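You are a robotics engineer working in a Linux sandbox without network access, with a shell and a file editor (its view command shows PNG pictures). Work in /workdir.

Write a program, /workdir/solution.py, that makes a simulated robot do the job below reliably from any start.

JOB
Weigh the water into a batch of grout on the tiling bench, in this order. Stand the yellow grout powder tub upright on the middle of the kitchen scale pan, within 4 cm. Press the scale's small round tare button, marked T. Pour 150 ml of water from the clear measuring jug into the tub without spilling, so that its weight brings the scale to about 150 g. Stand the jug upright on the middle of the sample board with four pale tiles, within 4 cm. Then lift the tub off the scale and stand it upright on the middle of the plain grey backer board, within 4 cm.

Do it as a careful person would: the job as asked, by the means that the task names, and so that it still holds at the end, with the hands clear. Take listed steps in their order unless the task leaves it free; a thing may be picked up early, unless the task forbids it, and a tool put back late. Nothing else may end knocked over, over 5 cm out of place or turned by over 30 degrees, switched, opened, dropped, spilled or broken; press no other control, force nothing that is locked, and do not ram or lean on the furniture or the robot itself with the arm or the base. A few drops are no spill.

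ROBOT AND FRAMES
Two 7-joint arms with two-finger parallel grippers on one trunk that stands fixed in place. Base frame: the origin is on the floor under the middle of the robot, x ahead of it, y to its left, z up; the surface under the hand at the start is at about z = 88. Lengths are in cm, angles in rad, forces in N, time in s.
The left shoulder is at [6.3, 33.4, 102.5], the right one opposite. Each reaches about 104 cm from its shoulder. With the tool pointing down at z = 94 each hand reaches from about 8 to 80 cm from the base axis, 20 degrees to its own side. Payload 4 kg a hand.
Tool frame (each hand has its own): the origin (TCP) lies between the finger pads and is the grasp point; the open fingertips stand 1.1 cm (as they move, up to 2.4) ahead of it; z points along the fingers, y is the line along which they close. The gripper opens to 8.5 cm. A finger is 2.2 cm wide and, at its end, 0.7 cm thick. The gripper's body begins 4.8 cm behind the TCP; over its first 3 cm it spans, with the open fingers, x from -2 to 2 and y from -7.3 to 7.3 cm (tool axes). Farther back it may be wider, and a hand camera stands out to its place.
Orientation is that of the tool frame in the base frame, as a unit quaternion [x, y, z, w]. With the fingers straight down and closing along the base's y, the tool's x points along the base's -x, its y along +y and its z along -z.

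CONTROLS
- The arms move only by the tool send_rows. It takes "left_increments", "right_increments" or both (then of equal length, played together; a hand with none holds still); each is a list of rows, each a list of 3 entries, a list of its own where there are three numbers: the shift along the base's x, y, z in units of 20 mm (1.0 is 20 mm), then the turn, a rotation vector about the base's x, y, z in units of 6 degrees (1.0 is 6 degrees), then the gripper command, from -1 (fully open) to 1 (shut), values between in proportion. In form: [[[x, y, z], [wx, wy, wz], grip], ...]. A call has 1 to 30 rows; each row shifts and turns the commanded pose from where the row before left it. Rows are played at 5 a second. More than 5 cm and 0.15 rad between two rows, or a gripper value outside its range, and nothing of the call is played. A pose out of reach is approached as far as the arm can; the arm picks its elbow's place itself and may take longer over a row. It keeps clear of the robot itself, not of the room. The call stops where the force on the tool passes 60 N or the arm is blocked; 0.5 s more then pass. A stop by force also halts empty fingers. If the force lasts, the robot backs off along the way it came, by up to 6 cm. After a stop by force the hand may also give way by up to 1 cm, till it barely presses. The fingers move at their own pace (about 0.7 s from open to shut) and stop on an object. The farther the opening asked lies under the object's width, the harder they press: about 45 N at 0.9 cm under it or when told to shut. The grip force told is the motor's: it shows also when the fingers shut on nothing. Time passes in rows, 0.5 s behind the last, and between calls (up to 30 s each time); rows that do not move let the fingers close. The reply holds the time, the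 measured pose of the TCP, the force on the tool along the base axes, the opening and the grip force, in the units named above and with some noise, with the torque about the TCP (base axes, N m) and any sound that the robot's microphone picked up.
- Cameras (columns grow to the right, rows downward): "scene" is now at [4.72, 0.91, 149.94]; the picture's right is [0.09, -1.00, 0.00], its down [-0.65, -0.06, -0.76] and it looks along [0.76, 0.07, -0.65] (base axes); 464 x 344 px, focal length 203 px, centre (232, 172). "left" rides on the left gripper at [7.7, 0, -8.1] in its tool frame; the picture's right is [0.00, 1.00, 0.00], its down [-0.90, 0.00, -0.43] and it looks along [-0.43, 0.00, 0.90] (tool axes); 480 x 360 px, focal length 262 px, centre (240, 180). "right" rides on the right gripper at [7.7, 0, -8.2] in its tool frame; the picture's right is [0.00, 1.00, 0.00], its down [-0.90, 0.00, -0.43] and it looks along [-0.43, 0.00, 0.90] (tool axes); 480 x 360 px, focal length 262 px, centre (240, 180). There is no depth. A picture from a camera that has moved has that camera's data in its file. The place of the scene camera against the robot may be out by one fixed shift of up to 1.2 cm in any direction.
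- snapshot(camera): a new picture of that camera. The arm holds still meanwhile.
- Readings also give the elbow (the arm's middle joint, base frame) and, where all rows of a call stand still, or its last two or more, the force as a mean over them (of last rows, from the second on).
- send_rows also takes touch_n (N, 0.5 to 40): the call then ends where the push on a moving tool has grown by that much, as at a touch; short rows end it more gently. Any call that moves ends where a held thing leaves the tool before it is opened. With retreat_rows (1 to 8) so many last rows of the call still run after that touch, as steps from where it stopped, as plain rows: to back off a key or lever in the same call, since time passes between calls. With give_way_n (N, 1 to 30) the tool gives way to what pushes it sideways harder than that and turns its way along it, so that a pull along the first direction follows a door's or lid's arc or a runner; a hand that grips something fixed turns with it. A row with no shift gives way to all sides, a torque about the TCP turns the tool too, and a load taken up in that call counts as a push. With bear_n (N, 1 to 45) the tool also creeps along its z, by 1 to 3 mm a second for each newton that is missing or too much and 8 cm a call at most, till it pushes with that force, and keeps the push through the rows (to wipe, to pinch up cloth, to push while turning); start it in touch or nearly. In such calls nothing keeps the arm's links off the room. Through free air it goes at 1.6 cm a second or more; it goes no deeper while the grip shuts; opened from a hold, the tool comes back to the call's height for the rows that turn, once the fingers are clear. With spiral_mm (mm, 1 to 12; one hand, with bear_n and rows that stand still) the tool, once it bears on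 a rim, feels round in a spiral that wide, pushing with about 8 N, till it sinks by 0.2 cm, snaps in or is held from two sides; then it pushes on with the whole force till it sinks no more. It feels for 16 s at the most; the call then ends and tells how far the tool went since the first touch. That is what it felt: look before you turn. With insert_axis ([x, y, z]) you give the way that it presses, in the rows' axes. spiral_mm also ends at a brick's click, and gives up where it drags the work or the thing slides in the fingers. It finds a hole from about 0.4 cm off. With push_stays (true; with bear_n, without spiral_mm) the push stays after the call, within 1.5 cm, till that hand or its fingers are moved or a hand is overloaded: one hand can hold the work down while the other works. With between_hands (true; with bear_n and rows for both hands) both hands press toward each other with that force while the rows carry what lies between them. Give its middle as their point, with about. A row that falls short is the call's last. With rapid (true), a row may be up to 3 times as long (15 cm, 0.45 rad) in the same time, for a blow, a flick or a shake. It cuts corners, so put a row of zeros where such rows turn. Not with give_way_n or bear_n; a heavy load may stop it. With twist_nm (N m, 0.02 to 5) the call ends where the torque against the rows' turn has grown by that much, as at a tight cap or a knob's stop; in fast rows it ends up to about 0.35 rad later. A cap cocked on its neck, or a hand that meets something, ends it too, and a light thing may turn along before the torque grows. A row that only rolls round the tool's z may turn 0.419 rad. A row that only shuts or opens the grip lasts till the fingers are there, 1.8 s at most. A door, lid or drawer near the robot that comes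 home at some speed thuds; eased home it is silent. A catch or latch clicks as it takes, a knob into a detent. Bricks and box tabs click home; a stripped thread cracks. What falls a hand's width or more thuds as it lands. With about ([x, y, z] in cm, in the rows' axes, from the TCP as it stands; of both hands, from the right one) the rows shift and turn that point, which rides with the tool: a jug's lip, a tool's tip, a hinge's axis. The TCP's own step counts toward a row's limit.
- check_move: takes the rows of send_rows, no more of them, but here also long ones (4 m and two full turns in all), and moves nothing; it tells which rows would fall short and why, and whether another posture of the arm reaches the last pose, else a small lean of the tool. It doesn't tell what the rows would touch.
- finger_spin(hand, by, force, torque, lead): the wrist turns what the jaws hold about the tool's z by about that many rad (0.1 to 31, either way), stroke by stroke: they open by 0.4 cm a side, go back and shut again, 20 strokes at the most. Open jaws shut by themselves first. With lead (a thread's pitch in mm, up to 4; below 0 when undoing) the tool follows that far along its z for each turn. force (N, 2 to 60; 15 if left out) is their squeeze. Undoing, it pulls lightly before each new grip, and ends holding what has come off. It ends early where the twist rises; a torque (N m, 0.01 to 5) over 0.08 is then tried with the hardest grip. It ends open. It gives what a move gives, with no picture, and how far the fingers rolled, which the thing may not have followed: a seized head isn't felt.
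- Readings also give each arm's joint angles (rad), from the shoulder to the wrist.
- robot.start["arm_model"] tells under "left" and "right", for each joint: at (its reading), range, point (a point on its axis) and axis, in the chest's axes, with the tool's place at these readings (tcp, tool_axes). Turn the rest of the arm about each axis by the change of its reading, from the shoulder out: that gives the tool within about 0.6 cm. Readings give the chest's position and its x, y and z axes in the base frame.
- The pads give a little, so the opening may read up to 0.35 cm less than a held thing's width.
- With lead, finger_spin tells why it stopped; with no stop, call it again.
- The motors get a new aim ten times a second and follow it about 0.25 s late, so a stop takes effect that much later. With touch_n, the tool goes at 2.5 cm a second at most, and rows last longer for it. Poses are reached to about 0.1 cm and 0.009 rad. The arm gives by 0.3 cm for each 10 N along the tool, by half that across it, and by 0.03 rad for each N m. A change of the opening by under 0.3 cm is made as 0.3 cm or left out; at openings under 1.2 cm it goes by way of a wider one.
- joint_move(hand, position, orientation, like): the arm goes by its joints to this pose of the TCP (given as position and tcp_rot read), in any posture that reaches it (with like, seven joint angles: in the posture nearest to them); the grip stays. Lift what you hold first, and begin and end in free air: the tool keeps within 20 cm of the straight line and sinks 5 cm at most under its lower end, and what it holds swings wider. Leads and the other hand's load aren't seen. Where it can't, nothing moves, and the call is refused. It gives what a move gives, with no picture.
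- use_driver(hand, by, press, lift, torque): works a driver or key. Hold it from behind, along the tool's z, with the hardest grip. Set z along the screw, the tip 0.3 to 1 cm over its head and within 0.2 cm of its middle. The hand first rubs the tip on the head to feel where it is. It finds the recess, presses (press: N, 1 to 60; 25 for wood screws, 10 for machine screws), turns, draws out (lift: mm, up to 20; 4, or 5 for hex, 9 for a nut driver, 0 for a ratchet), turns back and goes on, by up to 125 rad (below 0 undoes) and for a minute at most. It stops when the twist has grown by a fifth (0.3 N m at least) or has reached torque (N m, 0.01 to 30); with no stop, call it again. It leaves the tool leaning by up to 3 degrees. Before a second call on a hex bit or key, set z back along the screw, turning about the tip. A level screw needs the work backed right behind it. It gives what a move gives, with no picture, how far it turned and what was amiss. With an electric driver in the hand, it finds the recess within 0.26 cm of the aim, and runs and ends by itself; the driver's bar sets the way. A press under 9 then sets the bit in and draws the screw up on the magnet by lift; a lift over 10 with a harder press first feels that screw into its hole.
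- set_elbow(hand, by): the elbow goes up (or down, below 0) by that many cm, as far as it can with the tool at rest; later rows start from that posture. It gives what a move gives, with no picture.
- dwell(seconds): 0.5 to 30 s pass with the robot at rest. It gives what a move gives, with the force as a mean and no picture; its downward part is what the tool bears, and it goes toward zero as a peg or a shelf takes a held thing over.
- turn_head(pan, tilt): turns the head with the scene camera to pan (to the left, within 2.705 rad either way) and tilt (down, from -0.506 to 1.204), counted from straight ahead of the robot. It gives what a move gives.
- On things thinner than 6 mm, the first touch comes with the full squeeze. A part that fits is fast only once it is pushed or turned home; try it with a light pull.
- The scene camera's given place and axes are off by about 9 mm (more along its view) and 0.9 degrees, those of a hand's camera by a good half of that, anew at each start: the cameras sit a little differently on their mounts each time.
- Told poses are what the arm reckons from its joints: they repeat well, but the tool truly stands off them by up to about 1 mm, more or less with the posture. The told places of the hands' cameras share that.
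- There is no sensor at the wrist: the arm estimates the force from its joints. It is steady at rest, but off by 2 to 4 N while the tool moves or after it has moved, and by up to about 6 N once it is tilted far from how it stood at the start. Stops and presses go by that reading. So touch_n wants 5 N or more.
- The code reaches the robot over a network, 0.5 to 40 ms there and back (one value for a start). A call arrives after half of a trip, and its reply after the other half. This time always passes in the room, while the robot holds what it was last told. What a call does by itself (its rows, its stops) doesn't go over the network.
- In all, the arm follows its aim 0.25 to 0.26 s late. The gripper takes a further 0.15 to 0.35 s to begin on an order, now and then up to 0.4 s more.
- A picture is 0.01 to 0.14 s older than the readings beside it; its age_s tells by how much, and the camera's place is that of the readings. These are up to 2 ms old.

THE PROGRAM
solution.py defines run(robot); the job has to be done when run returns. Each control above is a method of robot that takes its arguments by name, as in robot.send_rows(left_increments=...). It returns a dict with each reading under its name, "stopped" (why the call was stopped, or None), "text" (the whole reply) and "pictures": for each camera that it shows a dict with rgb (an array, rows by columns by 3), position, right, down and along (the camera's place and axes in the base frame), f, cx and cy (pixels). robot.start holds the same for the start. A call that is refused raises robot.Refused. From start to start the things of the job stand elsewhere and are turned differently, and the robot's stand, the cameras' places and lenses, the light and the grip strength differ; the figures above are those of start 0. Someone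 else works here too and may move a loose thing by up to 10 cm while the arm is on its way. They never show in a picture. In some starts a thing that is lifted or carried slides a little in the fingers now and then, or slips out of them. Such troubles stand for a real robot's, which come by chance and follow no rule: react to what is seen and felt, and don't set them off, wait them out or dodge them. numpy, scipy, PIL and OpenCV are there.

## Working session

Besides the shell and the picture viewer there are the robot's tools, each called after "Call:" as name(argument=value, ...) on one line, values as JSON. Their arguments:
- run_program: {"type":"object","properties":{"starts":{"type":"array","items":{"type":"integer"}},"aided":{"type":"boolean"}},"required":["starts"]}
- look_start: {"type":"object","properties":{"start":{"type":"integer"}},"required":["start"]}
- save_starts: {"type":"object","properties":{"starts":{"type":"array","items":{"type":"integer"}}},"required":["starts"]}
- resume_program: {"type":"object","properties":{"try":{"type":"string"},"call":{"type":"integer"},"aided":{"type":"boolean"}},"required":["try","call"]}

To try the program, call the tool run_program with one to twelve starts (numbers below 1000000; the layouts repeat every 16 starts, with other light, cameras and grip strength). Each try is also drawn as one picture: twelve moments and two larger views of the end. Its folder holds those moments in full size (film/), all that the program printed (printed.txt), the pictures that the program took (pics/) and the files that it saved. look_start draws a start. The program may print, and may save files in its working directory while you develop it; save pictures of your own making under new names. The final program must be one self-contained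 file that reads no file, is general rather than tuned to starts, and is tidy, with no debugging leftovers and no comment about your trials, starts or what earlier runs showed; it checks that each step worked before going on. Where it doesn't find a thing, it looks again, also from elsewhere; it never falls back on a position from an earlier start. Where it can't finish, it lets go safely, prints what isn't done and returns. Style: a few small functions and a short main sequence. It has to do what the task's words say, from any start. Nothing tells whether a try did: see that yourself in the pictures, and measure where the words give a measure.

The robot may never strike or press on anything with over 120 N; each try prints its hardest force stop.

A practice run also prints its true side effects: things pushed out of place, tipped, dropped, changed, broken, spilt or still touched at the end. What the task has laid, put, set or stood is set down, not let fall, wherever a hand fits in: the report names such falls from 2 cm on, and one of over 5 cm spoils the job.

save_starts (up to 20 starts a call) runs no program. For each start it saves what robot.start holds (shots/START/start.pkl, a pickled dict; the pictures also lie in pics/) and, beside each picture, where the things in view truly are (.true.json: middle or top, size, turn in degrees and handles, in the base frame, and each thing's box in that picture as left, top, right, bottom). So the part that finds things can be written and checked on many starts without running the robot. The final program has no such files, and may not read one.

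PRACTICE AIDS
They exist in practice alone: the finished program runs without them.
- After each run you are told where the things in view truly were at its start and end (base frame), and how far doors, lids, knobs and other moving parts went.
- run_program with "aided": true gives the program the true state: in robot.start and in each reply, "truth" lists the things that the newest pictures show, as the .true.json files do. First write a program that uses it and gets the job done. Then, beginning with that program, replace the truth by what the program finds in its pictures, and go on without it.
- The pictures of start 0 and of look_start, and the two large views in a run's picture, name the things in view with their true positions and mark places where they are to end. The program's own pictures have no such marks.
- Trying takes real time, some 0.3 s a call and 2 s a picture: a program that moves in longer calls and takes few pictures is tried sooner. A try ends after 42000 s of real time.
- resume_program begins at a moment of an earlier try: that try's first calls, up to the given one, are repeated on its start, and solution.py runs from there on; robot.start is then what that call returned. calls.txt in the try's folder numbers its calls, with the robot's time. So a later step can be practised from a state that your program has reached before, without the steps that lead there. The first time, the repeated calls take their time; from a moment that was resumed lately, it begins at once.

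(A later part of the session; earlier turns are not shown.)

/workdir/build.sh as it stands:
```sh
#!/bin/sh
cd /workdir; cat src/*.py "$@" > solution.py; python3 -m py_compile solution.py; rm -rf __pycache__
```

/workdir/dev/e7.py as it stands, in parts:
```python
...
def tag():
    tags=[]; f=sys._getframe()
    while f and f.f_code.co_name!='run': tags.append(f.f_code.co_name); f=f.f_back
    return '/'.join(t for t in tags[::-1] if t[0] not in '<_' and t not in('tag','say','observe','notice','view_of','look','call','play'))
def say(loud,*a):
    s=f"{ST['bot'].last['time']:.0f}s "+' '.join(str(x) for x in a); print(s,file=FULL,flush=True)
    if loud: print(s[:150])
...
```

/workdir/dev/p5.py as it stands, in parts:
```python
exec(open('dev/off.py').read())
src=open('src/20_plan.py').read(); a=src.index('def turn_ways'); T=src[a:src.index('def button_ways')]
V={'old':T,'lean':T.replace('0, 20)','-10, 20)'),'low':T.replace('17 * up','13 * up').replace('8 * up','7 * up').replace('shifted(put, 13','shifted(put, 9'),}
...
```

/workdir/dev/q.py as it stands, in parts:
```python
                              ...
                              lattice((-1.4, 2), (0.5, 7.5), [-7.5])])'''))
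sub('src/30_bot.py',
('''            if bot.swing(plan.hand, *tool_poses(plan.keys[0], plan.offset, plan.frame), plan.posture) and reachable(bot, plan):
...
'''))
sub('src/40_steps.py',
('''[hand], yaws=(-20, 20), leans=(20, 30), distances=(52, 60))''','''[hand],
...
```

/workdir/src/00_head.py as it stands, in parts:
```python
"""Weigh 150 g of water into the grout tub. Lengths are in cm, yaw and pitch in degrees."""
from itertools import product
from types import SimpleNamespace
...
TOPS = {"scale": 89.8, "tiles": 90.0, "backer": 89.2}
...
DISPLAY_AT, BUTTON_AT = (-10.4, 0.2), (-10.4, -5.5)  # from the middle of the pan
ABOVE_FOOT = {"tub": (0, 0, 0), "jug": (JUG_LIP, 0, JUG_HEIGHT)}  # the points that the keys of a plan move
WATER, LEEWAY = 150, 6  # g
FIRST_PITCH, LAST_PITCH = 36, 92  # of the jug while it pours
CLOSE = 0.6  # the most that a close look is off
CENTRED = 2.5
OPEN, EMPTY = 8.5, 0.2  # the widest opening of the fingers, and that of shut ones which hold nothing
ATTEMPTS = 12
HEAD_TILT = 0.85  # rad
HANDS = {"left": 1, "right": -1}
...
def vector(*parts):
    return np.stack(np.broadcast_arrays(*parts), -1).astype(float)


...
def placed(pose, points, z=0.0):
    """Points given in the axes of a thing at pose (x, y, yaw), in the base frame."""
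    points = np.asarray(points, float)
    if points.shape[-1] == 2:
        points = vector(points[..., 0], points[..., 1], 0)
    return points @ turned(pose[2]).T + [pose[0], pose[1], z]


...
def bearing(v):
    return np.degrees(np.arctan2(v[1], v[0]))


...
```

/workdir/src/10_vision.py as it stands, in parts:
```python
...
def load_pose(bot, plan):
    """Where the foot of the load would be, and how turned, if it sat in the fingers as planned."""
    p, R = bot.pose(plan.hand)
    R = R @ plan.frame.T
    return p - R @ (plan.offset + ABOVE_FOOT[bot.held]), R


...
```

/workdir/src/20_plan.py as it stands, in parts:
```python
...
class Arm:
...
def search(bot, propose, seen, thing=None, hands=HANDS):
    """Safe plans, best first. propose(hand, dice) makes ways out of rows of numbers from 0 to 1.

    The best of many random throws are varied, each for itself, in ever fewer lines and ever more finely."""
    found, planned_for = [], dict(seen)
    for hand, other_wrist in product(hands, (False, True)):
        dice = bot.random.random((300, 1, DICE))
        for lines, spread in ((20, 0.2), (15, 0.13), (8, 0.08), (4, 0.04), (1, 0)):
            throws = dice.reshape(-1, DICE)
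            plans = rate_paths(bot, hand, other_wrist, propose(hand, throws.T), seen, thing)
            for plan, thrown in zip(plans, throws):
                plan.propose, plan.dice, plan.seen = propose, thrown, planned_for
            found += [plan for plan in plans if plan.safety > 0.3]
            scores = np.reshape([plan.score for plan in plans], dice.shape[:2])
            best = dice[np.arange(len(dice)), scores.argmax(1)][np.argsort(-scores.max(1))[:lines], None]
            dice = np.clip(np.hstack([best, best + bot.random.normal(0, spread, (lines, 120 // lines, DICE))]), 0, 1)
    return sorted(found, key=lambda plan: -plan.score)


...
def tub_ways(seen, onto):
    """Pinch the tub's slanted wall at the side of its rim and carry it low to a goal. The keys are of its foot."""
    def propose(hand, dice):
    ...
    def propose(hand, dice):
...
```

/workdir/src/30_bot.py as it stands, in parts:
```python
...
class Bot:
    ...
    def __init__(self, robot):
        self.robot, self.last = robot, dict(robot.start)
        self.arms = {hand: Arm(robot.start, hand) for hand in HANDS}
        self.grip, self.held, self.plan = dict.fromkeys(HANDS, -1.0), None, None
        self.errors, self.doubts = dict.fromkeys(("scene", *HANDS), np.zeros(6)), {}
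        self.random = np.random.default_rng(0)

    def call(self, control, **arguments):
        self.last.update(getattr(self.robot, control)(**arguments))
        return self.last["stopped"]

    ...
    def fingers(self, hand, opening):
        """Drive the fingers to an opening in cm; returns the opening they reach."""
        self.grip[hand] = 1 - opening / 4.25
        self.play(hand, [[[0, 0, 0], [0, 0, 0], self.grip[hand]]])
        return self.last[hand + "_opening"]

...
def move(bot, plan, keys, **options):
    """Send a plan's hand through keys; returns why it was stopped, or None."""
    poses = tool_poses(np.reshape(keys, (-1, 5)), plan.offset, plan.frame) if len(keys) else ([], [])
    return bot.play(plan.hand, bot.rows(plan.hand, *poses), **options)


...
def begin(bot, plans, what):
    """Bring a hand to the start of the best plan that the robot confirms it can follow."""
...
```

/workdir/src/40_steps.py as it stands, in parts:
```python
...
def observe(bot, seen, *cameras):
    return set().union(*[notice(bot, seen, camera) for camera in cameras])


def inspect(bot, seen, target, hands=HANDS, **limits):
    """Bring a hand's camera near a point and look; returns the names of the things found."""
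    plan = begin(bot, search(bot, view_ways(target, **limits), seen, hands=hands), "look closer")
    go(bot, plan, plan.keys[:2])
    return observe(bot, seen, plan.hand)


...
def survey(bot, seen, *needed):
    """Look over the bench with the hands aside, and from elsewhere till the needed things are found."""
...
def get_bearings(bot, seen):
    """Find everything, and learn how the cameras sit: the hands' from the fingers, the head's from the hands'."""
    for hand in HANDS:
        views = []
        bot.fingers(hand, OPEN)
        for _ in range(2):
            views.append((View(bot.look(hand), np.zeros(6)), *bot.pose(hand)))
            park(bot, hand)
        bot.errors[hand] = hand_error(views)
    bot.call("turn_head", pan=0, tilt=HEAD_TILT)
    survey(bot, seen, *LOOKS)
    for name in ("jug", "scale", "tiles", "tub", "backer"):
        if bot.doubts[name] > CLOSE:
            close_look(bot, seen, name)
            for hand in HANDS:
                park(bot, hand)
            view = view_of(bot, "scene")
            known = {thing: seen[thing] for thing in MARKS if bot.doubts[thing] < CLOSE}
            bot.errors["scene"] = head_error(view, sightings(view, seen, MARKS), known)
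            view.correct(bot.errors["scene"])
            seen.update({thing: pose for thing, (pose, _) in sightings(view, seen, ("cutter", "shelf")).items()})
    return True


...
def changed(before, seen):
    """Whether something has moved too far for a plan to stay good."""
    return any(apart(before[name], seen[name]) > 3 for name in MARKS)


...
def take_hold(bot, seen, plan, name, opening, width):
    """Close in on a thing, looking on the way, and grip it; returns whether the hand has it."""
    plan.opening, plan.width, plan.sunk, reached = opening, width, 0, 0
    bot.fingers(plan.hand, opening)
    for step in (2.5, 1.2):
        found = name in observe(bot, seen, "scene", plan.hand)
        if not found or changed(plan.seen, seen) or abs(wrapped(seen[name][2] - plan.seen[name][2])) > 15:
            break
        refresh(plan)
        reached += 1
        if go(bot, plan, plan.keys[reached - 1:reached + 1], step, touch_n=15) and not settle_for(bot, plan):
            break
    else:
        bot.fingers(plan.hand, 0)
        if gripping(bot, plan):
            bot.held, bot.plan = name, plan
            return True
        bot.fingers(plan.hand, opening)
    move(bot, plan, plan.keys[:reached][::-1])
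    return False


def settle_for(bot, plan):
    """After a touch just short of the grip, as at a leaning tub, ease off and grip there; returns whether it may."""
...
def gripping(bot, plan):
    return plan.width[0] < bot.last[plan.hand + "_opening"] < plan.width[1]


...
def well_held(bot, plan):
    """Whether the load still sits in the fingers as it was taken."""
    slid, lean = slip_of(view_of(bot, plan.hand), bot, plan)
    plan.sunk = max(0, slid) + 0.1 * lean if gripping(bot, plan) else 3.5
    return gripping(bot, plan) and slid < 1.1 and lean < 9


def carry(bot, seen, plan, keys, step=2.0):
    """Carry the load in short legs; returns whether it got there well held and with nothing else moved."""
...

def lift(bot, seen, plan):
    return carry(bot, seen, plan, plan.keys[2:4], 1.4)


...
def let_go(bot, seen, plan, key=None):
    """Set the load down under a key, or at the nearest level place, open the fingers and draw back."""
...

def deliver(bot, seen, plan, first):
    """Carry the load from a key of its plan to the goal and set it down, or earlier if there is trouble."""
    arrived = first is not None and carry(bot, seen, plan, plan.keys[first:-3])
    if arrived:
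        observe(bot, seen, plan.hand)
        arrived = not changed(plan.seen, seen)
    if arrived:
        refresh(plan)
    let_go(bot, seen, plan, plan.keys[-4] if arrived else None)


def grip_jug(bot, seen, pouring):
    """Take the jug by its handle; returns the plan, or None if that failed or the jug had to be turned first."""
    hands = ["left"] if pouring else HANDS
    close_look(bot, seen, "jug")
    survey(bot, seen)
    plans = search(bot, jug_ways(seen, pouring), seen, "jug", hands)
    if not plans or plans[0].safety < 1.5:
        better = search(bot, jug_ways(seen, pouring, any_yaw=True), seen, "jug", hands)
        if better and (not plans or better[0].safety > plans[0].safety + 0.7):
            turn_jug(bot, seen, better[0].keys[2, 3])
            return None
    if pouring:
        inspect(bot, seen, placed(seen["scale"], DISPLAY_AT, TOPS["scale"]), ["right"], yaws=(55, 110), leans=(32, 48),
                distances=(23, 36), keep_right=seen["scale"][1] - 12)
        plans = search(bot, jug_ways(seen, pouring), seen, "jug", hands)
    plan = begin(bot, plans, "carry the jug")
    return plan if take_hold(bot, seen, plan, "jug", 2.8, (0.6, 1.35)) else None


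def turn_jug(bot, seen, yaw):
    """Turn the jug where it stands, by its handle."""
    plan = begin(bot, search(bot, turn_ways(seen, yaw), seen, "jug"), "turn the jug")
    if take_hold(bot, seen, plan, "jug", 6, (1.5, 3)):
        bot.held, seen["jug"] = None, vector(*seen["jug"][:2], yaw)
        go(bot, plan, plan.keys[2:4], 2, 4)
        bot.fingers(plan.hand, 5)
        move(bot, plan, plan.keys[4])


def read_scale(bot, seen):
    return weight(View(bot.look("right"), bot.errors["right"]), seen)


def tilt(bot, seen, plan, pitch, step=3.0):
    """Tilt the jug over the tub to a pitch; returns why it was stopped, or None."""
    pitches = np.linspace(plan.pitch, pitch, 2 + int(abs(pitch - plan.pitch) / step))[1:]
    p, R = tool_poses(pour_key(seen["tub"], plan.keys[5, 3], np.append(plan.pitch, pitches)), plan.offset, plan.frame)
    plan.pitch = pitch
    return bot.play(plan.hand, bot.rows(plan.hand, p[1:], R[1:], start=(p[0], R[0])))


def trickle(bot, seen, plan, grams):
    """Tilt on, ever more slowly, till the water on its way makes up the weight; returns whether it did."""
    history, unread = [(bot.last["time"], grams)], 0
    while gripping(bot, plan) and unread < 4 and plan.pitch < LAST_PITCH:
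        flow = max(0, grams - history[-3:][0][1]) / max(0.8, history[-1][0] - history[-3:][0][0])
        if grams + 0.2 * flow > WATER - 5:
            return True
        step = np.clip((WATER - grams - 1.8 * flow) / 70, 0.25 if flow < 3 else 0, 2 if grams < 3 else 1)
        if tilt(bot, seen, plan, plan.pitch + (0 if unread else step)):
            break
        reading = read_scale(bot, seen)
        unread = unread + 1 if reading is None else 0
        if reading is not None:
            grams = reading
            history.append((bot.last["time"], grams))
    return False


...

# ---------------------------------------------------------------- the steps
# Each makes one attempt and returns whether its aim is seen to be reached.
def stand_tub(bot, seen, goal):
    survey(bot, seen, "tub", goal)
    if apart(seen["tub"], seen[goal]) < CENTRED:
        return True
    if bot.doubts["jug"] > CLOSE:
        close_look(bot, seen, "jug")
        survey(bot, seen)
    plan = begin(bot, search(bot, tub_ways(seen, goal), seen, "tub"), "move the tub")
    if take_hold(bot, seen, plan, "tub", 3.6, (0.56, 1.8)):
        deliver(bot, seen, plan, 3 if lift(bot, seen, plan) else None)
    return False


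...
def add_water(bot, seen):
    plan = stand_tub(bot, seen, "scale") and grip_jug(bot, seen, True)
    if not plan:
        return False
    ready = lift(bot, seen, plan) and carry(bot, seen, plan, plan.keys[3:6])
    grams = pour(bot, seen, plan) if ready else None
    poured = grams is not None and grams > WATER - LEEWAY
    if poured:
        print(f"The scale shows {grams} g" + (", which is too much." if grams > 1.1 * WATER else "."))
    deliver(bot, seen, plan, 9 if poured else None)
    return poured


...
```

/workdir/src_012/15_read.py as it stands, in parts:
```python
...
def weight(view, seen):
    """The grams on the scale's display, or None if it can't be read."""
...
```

```bash
cd /workdir; cp -r src src_v1; cat dev/ed.py; cat > /tmp/edit.py <<'EOF'
import re
def sub(path, old, new, count=1):
    s = open(path).read(); assert s.count(old) == count, (path, old[:50], s.count(old)); open(path, 'w').write(s.replace(old, new))
H, P, B, S = 'src/00_head.py', 'src/20_plan.py', 'src/30_bot.py', 'src/40_steps.py'
sub(H, 'from itertools import product', 'from contextlib import suppress\nfrom itertools import product')
sub(H, '''WATER, LEEWAY = 150, 6  # g
FIRST_PITCH, LAST_PITCH = 36, 92  # of the jug while it pours
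''', '''WATER, LEEWAY = 150, 12  # g
OVERREAD = 1.28  # what the scale shows for each gram while the water soaks into the powder
FIRST_PITCH, LAST_PITCH = 36, 92  # of the jug while it pours
PER_DEGREE = 18.5  # ml that leave the pouring jug for each degree more
''')
sub(P, '''    found, planned_for = [], dict(seen)
''', '''    found, planned_for, room = [], dict(seen), dict(seen)
    if bot.held:
        foot, R = load_pose(bot, bot.plan)
        room[bot.held] = vector(*foot[:2], bearing(R[:, 0]))
''')
sub(P, 'propose(hand, throws.T), seen, thing)', 'propose(hand, throws.T), room, thing)')
sub(B, '''        self.random = np.random.default_rng(0)
''', '''        self.random, self.dry_pitch = np.random.default_rng(0), FIRST_PITCH
''')
sub(S, 'settle_for(', 'ease_off(', 2)
sub(S, '''            bot.held, bot.plan = name, plan
            return True
''', '''            return True
''')
sub(S, '''def lift(bot, seen, plan):
    return carry''', '''def lift(bot, seen, plan, name):
    bot.held, bot.plan = name, plan
    return carry''')
sub(S, '''def deliver(bot, seen, plan, first):
    """Carry the load from a key of its plan to the goal and set it down, or earlier if there is trouble."""
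    arrived = first is not None and carry(bot, seen, plan, plan.keys[first:-3])
''', '''def deliver(bot, seen, plan, arrived):
    """Set the load down on its goal if it has arrived over it, or else nearby."""
''')
sub(S, '''        inspect(bot, seen, placed(seen["scale"], DISPLAY_AT, TOPS["scale"]), ["right"], yaws=(55, 110), leans=(32, 48),
                distances=(23, 36), keep_right=seen["scale"][1] - 12)
''', '''        watch_scale(bot, seen)
''')
sub(S, '''        bot.held, seen["jug"] = None, vector(*seen["jug"][:2], yaw)
''', '''        seen["jug"] = vector(*seen["jug"][:2], yaw)
''')
sub(S, '''def read_scale(bot, seen):
''', '''# ---------------------------------------------------------------- pouring and weighing

def watch_scale(bot, seen):
    """Bring the right hand's camera to the display, out of the jug's way."""
    inspect(bot, seen, placed(seen["scale"], DISPLAY_AT, TOPS["scale"]), ["right"], yaws=(55, 110), leans=(32, 48),
            distances=(23, 36), keep_right=seen["scale"][1] - 12)


def read_scale(bot, seen):
''')
s = open(S).read()
a, b = s.index('def trickle('), s.index('# ---------------------------------------------------------------- the steps')
s = s[:a] + '''def trickle(bot, seen, plan, start):
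    """Tilt on, ever more slowly, till the scale shows the weight.

    Returns the pitch at which that much water will truly have left the jug, or None if it had to break off."""
    history, pitches, grams, unread = [(bot.last["time"], start)], [], start, 0
    while gripping(bot, plan) and unread < 4 and plan.pitch < LAST_PITCH:
        flow = max(0, grams - history[-3:][0][1]) / max(0.8, history[-1][0] - history[-3:][0][0])
        coming = grams + 1.8 * flow
        if grams - start > 0.2 * (WATER - start):
            pitches.append(plan.pitch + (WATER - start - (coming - start) / OVERREAD) / PER_DEGREE)
        if pitches and grams + 0.2 * flow > WATER - 5:
            return max(plan.pitch, np.median(pitches))
        step = np.clip((WATER - coming) / 70, 0.25 if flow < 3 else 0, 2 if grams < 3 else 1)
        if tilt(bot, seen, plan, plan.pitch + (0 if unread else step)):
            break
        reading = read_scale(bot, seen)
        unread = unread + 1 if reading is None else 0
        if reading is not None:
            grams = reading
            history.append((bot.last["time"], grams))
    return None


def pour(bot, seen, plan):
    """Pour what the scale says is missing and bring the jug upright again; returns whether that was done."""
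    observe(bot, seen, "right")
    plan.pitch, grams = 0, read_scale(bot, seen)
    if grams is None or changed(plan.seen, seen):
        return False
    if grams > WATER - LEEWAY:
        return True
    last = None if tilt(bot, seen, plan, bot.dry_pitch) else trickle(bot, seen, plan, grams)
    if last:
        tilt(bot, seen, plan, last, 0.2)
        bot.call("dwell", seconds=3.5)
    bot.dry_pitch = plan.pitch - 4
    tilt(bot, seen, plan, plan.pitch - 9)
    bot.call("dwell", seconds=0.8)
    tilt(bot, seen, plan, 0, 4)
    return bool(last)


def settle(bot, seen):
    """Pinch the tub's rim and let it go again, which brings the scale back to the true weight."""
    plan = begin(bot, search(bot, tub_ways(seen, "scale"), seen, "tub", ["right"]), "settle the tub")
    if take_hold(bot, seen, plan, "tub", *TUB_GRIP):
        bot.fingers("right", 3.2)
        move(bot, plan, plan.keys[1::-1])


def weigh(bot, seen):
    """Settle the tub and read the scale, once more if it shows too much; returns whether no water is missing."""
    for _ in range(2):
        for action in (settle, watch_scale):
            with suppress(Trouble):
                action(bot, seen)
        grams = read_scale(bot, seen)
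        if grams is not None and grams < WATER + LEEWAY:
            break
    print("The scale could not be read after pouring." if grams is None else f"The scale shows {grams} g.")
    return grams is None or grams > WATER - LEEWAY


''' + s[b:]
open(S, 'w').write(s)
sub(S, '''    if take_hold(bot, seen, plan, "tub", 3.6, (0.56, 1.8)):
        deliver(bot, seen, plan, 3 if lift(bot, seen, plan) else None)
''', '''    if take_hold(bot, seen, plan, "tub", *TUB_GRIP):
        deliver(bot, seen, plan, lift(bot, seen, plan, "tub") and carry(bot, seen, plan, plan.keys[3:-3]))
''')
sub(S, '''        deliver(bot, seen, plan, 3 if lift(bot, seen, plan) else None)
''', '''        deliver(bot, seen, plan, lift(bot, seen, plan, "jug") and carry(bot, seen, plan, plan.keys[3:-3]))
''')
sub(S, '''    ready = lift(bot, seen, plan) and carry(bot, seen, plan, plan.keys[3:6])
    grams = pour(bot, seen, plan) if ready else None
    poured = grams is not None and grams > WATER - LEEWAY
    if poured:
        print(f"The scale shows {grams} g" + (", which is too much." if grams > 1.1 * WATER else "."))
    deliver(bot, seen, plan, 9 if poured else None)
    return poured
''', '''    poured = lift(bot, seen, plan, "jug") and carry(bot, seen, plan, plan.keys[3:6]) and pour(bot, seen, plan)
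    if poured and carry(bot, seen, plan, plan.keys[9:-3]):
        enough = weigh(bot, seen)
        deliver(bot, seen, plan, well_held(bot, plan))
        return enough
    let_go(bot, seen, plan)
    survey(bot, seen)
    return poured and weigh(bot, seen)
''')
sub(H, '''ATTEMPTS = 12
''', '''TUB_GRIP = 3.6, (0.56, 1.8)  # the opening before it, and the openings of a good one
ATTEMPTS = 12
''')
EOF
python /tmp/edit.py && sed -i 's/settle_for/ease_off/g' dev/e7.py && ./build.sh && diff -r src_v1 src | head -220
```

```text
def sub(p,*pairs):
    s=open(p).read()
    for a,b in pairs:
        assert s.count(a)==1,a
        s=s.replace(a,b)
    open(p,'w').write(s)
diff -r src_v1/00_head.py src/00_head.py
1a2,3
> from contextlib import suppress
> from itertools import product
6c8
< from scipy.optimize import minimize
---
> from scipy.optimize import least_squares
9,10c11,14
< BENCH = 88.0
< PAN_TOP, BUTTON_TOP, TILES_TOP, BACKER_TOP = 89.8, 90.1, 90.0, 89.2
---
> BENCH, CARRY = 88.0, 92.8
> TOPS = {"scale": 89.8, "tiles": 90.0, "backer": 89.2}
> OUTLINES = {"scale": ((-12.8, 9.2), (-8.5, 8.5)), "tiles": ((-16, 16), (-11, 11)), "backer": ((-15, 15), (-11, 11))}
> BUTTON_TOP = 90.1
12,13c16,17
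< TUB_HEIGHT, TUB_RIM, TUB_FOOT = 12.0, 5.85, 4.6
< JUG_HEIGHT, JUG_RIM, JUG_FOOT, JUG_LIP, JUG_BAR = 14.5, 5.7, 4.5, 7.3, 9.4
---
> TUB_HEIGHT, TUB_RIM, TUB_FOOT = 12.0, 6.0, 4.75
> JUG_HEIGHT, JUG_RIM, JUG_FOOT, JUG_LIP, JUG_BAR = 14.5, 5.85, 4.5, 7.3, 9.4
15c19,29
< WATER = 150
---
> ABOVE_FOOT = {"tub": (0, 0, 0), "jug": (JUG_LIP, 0, JUG_HEIGHT)}  # the points that the keys of a plan move
> WATER, LEEWAY = 150, 12  # g
> OVERREAD = 1.28  # what the scale shows for each gram while the water soaks into the powder
> FIRST_PITCH, LAST_PITCH = 36, 92  # of the jug while it pours
> PER_DEGREE = 18.5  # ml that leave the pouring jug for each degree more
> CLOSE = 0.6  # the most that a close look is off
> CENTRED = 2.5
> OPEN, EMPTY = 8.5, 0.2  # the widest opening of the fingers, and that of shut ones which hold nothing
> TUB_GRIP = 3.6, (0.56, 1.8)  # the opening before it, and the openings of a good one
> ATTEMPTS = 12
> HEAD_TILT = 0.85  # rad
57a72,86
> 
> 
> def apart(a, b):
>     return np.hypot(a[0] - b[0], a[1] - b[1])
> 
> 
> def floor_at(seen, places):
>     """The height at which the tub or the jug stands at places."""
>     places = np.asarray(places)
>     height = np.full(places.shape[:-1], BENCH)
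>     for name in TOPS.keys() & seen.keys():
>         x, y = np.moveaxis((places[..., :2] - seen[name][:2]) @ turned(seen[name][2])[:2, :2], -1, 0)
>         (x0, x1), (y0, y1) = OUTLINES[name]
>         height = np.where((x0 < x) & (x < x1) & (y0 < y) & (y < y1), TOPS[name], height)
>     return height
Only in src: 10_vision.py
Only in src: 15_read.py
diff -r src_v1/20_plan.py src/20_plan.py
0a1,2
> 
> 
9c11,12
< CAMERA_AT, CAMERA_ALONG = np.array([7.7, 0, -8.1]), np.array([-0.428, 0, 0.904])
---
> CAMERA_AT = np.array([7.7, 0, -8.1])
> DICE = 9  # the numbers that make up a way
97,106c100,112
<     (sx, sy), (cx, cy) = seen["shelf"][:2], seen["cutter"][:2]
<     blocks = [block((0, 150), (-150, 150), (0, BENCH)), block(0, 0, (0, 140), 6), block(0, 0, (138, 165), 11),
<               block((sx + 17, 150), (-150, 150), (0, 200)),
<               block((sx - 2, 150), (-150, sy + 2), (SHELF_UNDER, 200)),
<               block((sx + 9, 150), (-150, sy + 2), (109, 200)),
<               block((cx - 10, cx + 10), (-150, cy), (0, 91)), block((cx - 6, cx + 6), (-150, cy - 1.5), (0, 102)),
<               block((cx - 2, cx + 2), (-150, cy - 10), (0, 109.5), 2), block((cx, cx + 22), (-150, cy - 15), (0, 108))]
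<     if without != "tub":
<         blocks.append(block(*seen["tub"][:2], (0, seen["tub_foot"] + TUB_HEIGHT), 6))
<     if without != "jug":
---
>     blocks = [block((0, 150), (-150, 150), (0, BENCH)), block(0, 0, (0, 140), 6), block(0, 0, (138, 165), 11)]
>     if "shelf" in seen:
>         x, y = seen["shelf"][:2]
>         blocks += [block((x + 17, 150), (-150, 150), (0, 200)), block((x - 2, 150), (-150, y + 2), (SHELF_UNDER, 200)),
>                    block((x + 9, 150), (-150, y + 2), (109, 200))]
>     if "cutter" in seen:
>         x, y = seen["cutter"][:2]
>         blocks += [block((x - 10, x + 10), (-150, y), (0, 91)), block((x - 6, x + 6), (-150, y - 1.5), (0, 102)),
>                    block((x - 2, x + 2), (-150, y - 10), (0, 109.5), 2), block((x, x + 22), (-150, y - 15), (0, 108))]
>     if without != "tub" and "tub" in seen:
>         blocks.append(block(*seen["tub"][:2], (0, floor_at(seen, seen["tub"]) + TUB_HEIGHT), 6))
>     if without != "jug" and "jug" in seen:
>         top = floor_at(seen, seen["jug"]) + JUG_HEIGHT
108c114
<             blocks.append(block(*placed(seen["jug"], (along, 0))[:2], (0, seen["jug_foot"] + JUG_HEIGHT), radius))
---
>             blocks.append(block(*placed(seen["jug"], (along, 0))[:2], (0, top), radius))
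128c134
< def rate_paths(bot, hand, way, seen, thing):
---
> def rate_paths(bot, hand, other_wrist, way, seen, thing):
131,133c137,138
<     others = bot.balls(bot.other(hand))
<     q, short = arm.posture(*tool_poses(way.keys[:, 0], way.offset, way.frame), way.other_wrist)
<     first, slack = q, arm.slack(q)
---
>     others, blocks = bot.balls(bot.other(hand)), obstacles(seen, thing)
>     q, short = arm.posture(*tool_poses(way.keys[:, 0], way.offset, way.frame), other_wrist)
135a141
>     path = [(q, gap, short)]
138d143
<     blocks, postures, travel = obstacles(seen, thing), [], 0
140,145c145,146
<         before = q
<         q, error = arm.follow(q, p[:, k], R[:, k], 3)
<         postures.append(q)
<         travel = travel + abs(q - before).sum(1)
<         short, slack = np.maximum(short, error), np.minimum(slack, arm.slack(q))
<         gap = np.minimum(gap, clearance(arm.balls(q), blocks, others))
---
>         q, short = arm.follow(q, p[:, k], R[:, k], 3)
>         gap = clearance(arm.balls(q), blocks, others)
149,164c150,175
<     safety = np.minimum(np.minimum(gap, slack * 15), (0.03 - short) * 250)
<     score = np.minimum(safety, 4) + 0.1 * np.minimum(gap, 8) + np.minimum(slack, 0.5) - 0.04 * travel - way.cost
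<     return [SimpleNamespace(hand=hand, score=score[i], safety=safety[i], posture=first[i], keys=way.keys[i],
<                             offset=way.offset[i], frame=way.frame[i], places=places,
<                             postures=np.array([each[i] for each in postures])) for i in range(count)]
< 
< 
< def search(bot, propose, seen, thing=None, hands=HANDS, count=400):
<     """Safe plans, best first. propose(hand, dice) makes ways out of rows of numbers from 0 to 1."""
<     found = []
<     for hand in hands:
<         dice = bot.random.random((count, 10))
<         for spread in (0.15, 0.08, 0.04, 0):
<             plans = rate_paths(bot, hand, propose(hand, dice.T), seen, thing)
<             for plan, thrown in zip(plans, dice):
<                 plan.propose, plan.dice = propose, thrown
---
>         path.append((q, gap, short))
>     postures, gap, short = (np.stack(each, 1) for each in zip(*path))
>     slack, travel = arm.slack(postures), abs(np.diff(postures, axis=1)).sum((1, 2))
>     margin = np.minimum(np.minimum(gap, slack * 15), (0.03 - short) * 250)
>     safety = margin.min(1)
>     score = (np.clip(safety, -3, 4) + 3 * np.clip(margin, -30, 2).mean(1) + 0.1 * np.minimum(gap.min(1), 8)
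>              + np.minimum(slack.min(1), 0.5) - 0.04 * travel - way.cost)
>     return [SimpleNamespace(hand=hand, score=score[i], safety=safety[i], posture=postures[i, 0], keys=way.keys[i],
>                             offset=way.offset[i], frame=way.frame[i]) for i in range(count)]
> 
> 
> def search(bot, propose, seen, thing=None, hands=HANDS):
>     """Safe plans, best first. propose(hand, dice) makes ways out of rows of numbers from 0 to 1.
> 
>     The best of many random throws are varied, each for itself, in ever fewer lines and ever more finely."""
>     found, planned_for, room = [], dict(seen), dict(seen)
>     if bot.held:
>         foot, R = load_pose(bot, bot.plan)
>         room[bot.held] = vector(*foot[:2], bearing(R[:, 0]))
>     for hand, other_wrist in product(hands, (False, True)):
>         dice = bot.random.random((300, 1, DICE))
>         for lines, spread in ((20, 0.2), (15, 0.13), (8, 0.08), (4, 0.04), (1, 0)):
>             throws = dice.reshape(-1, DICE)
>             plans = rate_paths(bot, hand, other_wrist, propose(hand, throws.T), room, thing)
>             for plan, thrown in zip(plans, throws):
>                 plan.propose, plan.dice, plan.seen = propose, thrown, planned_for
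166,168c177,179
<             best = np.argsort([-plan.score for plan in plans])[:count // 25]
<             dice = np.repeat(dice[best], 10, 0)
<             dice = np.clip(dice + bot.random.normal(0, spread, dice.shape), 0, 1)
---
>             scores = np.reshape([plan.score for plan in plans], dice.shape[:2])
>             best = dice[np.arange(len(dice)), scores.argmax(1)][np.argsort(-scores.max(1))[:lines], None]
>             dice = np.clip(np.hstack([best, best + bot.random.normal(0, spread, (lines, 120 // lines, DICE))]), 0, 1)
198,199c209,210
< def tub_ways(seen, onto, top):
<     """Pinch the tub's wall at the side of its rim and carry it low to a goal. The keys are of its foot."""
---
> def tub_ways(seen, onto):
>     """Pinch the tub's slanted wall at the side of its rim and carry it low to a goal. The keys are of its foot."""
201,205c212,217
<         goal = seen[onto]
<         lean, side, flipped = span(dice[0], 35, 58), np.where(dice[1] < 0.5, 1, -1), dice[2] < 0.3
<         frame = tool_frame(0, lean, flipped)
<         offset = vector(-0.4, side * 5.6, TUB_HEIGHT - np.interp(lean, [35, 58], [1.2, 0.4]))
<         yaw_from = outward(hand, seen["tub"]) + span(dice[3], -100, 100)
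---
>         tub, goal = seen["tub"], seen[onto]
>         lean, side, flipped = span(dice[0], 28, 58), np.where(dice[1] < 0.5, 1, -1), dice[2] < 0.3
>         frame = Rotation.from_euler("x", -5.5 * side[:, None], degrees=True).as_matrix() @ tool_frame(0, lean, flipped)
>         depth = np.interp(lean, [35, 45, 58], [2.2, 1.5, 0.4])
>         offset = vector(0.2, side * (5.7 - 0.1 * depth), TUB_HEIGHT - depth)
>         yaw_from = outward(hand, tub) + span(dice[3], -100, 100)
207,208c219,220
<         pick, put = vector(*seen["tub"][:2], seen["tub_foot"], yaw_from, 0), vector(*goal[:2], top, yaw_to, 0)
<         lifted, over = vector(*seen["tub"][:2], 92.5, yaw_from, 0), vector(*goal[:2], top + 1.8, yaw_to, 0)
---
>         pick, put = vector(*tub[:2], floor_at(seen, tub), yaw_from, 0), vector(*goal[:2], TOPS[onto], yaw_to, 0)
>         lifted, over = vector(*tub[:2], CARRY, yaw_from, 0), vector(*goal[:2], TOPS[onto] + 3, yaw_to, 0)
210,213c222,224
<         keys = stack_keys(shifted(pick, 9 * back_from + [0, 0, 12]), shifted(pick, 2 * back_from + [0, 0, 5]), pick,
<                           lifted, halfway(lifted, lifted * [0, 0, 1, 0, 0] + over * [1, 1, 0, 1, 0], *dice[5:7]),
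<                           over, put, shifted(put, 2 * back_to + [0, 0, 3.5]), shifted(put, 14 * back_to + [0, 0, 5]))
<         keys[:, 4, 3] = (yaw_from + yaw_to) / 2
---
>         keys = stack_keys(shifted(pick, 9 * back_from + [0, 0, 13]), shifted(pick, 2 * back_from + [0, 0, 6]), pick,
>                           lifted, halfway(lifted, over, *dice[5:7]), over, put,
>                           shifted(put, 2 * back_to + [0, 0, 5]), shifted(put, 14 * back_to + [0, 0, 6]))
215,216c226,227
<         return SimpleNamespace(keys=keys, offset=offset, frame=frame, other_wrist=dice[7] < 0.5, load=TUB_BALLS,
<                                loaded=[(3.3, 5)], cost=0.02 * detour + 0.3 * flipped)
---
>         return SimpleNamespace(keys=keys, offset=offset, frame=frame, load=TUB_BALLS, loaded=[(3.3, 5)],
>                                cost=0.02 * detour + 0.3 * flipped - 0.7 * depth)
220c231
< POUR_PATH = np.array([[0, -9, 5.2], [30, -3.5, 5], [45, -2.2, 4.4], [55, -1.8, 3.4], [65, -1.8, 2.9], [100, -1.8, 2.6]])
---
> POUR_PATH = np.array([[0, -9, 6], [30, -3.5, 5], [45, -2.2, 4.4], [55, -1.8, 3.4], [65, -1.8, 2.9], [100, -1.8, 2.6]])
226c237
<     lip = rotate(turned(yaw), vector(ahead, 0, up)) + [tub[0], tub[1], PAN_TOP + TUB_HEIGHT]
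---
>     lip = rotate(turned(yaw), vector(ahead, 0, up)) + [tub[0], tub[1], TOPS["scale"] + TUB_HEIGHT]
240c251
<         frame = tool_frame(side, lean)
---
```

```bash
cd /workdir; cat > dev/fake.py <<'EOF'


# dry test: the jug tilts only 0.4 of the way, and the display is modelled
F = dict(out=0.0, t=None, pitch=0.0, over=0.0, mode=None, n=0)
def _advance(bot):
    t = bot.last["time"]; dt = t - (F["t"] or t); F["t"] = t
    gain = max(0, 350 - F["out"] - np.interp(F["pitch"], [0, 30, 59, 67, 75, 83], [1100, 860, 350, 200, 80, 0])) * (1 - np.exp(-dt / 1.6))
    F["out"] += gain; F["over"] += (0.28 if F["mode"] != 0 or F["n"] else 0.28) * gain
_tilt = tilt
def tilt(bot, seen, plan, pitch, step=3.0):
    _advance(bot); F["pitch"] = pitch; plan.pitch *= 0.4
    s = _tilt(bot, seen, plan, pitch * 0.4, step * 0.4); plan.pitch = pitch; _advance(bot); return s
_read2 = read_scale
def read_scale(bot, seen):
    _advance(bot); w = _read2(bot, seen)
    if "weigh" in tag(): say(1, "real display", w, "true", round(F["out"]))
    return None if w is None else int(w + F["out"] + F["over"])
_settle2 = settle
def settle(bot, seen):
    t0 = bot.last["time"]; _settle2(bot, seen); F["n"] += 1; say(1, "settled in", round(bot.last["time"] - t0))
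    F["mode"] = int(seen["tiles"][0] * 7) % 4 if F["mode"] is None else F["mode"]
    F["over"] = 20 if F["mode"] == 1 and F["n"] == 1 else 0
    if F["mode"] == 0 and F["n"] == 1: F["out"] -= 25
_pour2 = pour
def pour(bot, seen, plan):
    t0 = bot.last["time"]; r = _pour2(bot, seen, plan); say(1, "pour", r, round(F["out"]), "ml in", round(bot.last["time"] - t0), "s"); ST["pour"] = []; return r
EOF
./build.sh dev/e7.py dev/fake.py; grep -n "_settle\b" dev/e7.py
```

```text
62:_settle=ease_off
64:    k=plan.keys[2].copy(); ok=_settle(bot,plan); say(1,'settle',ok,plan.keys[2]-k,bot.pose(plan.hand)[0]-tool_poses(k,plan.offset,plan.frame)[0]); return ok
```

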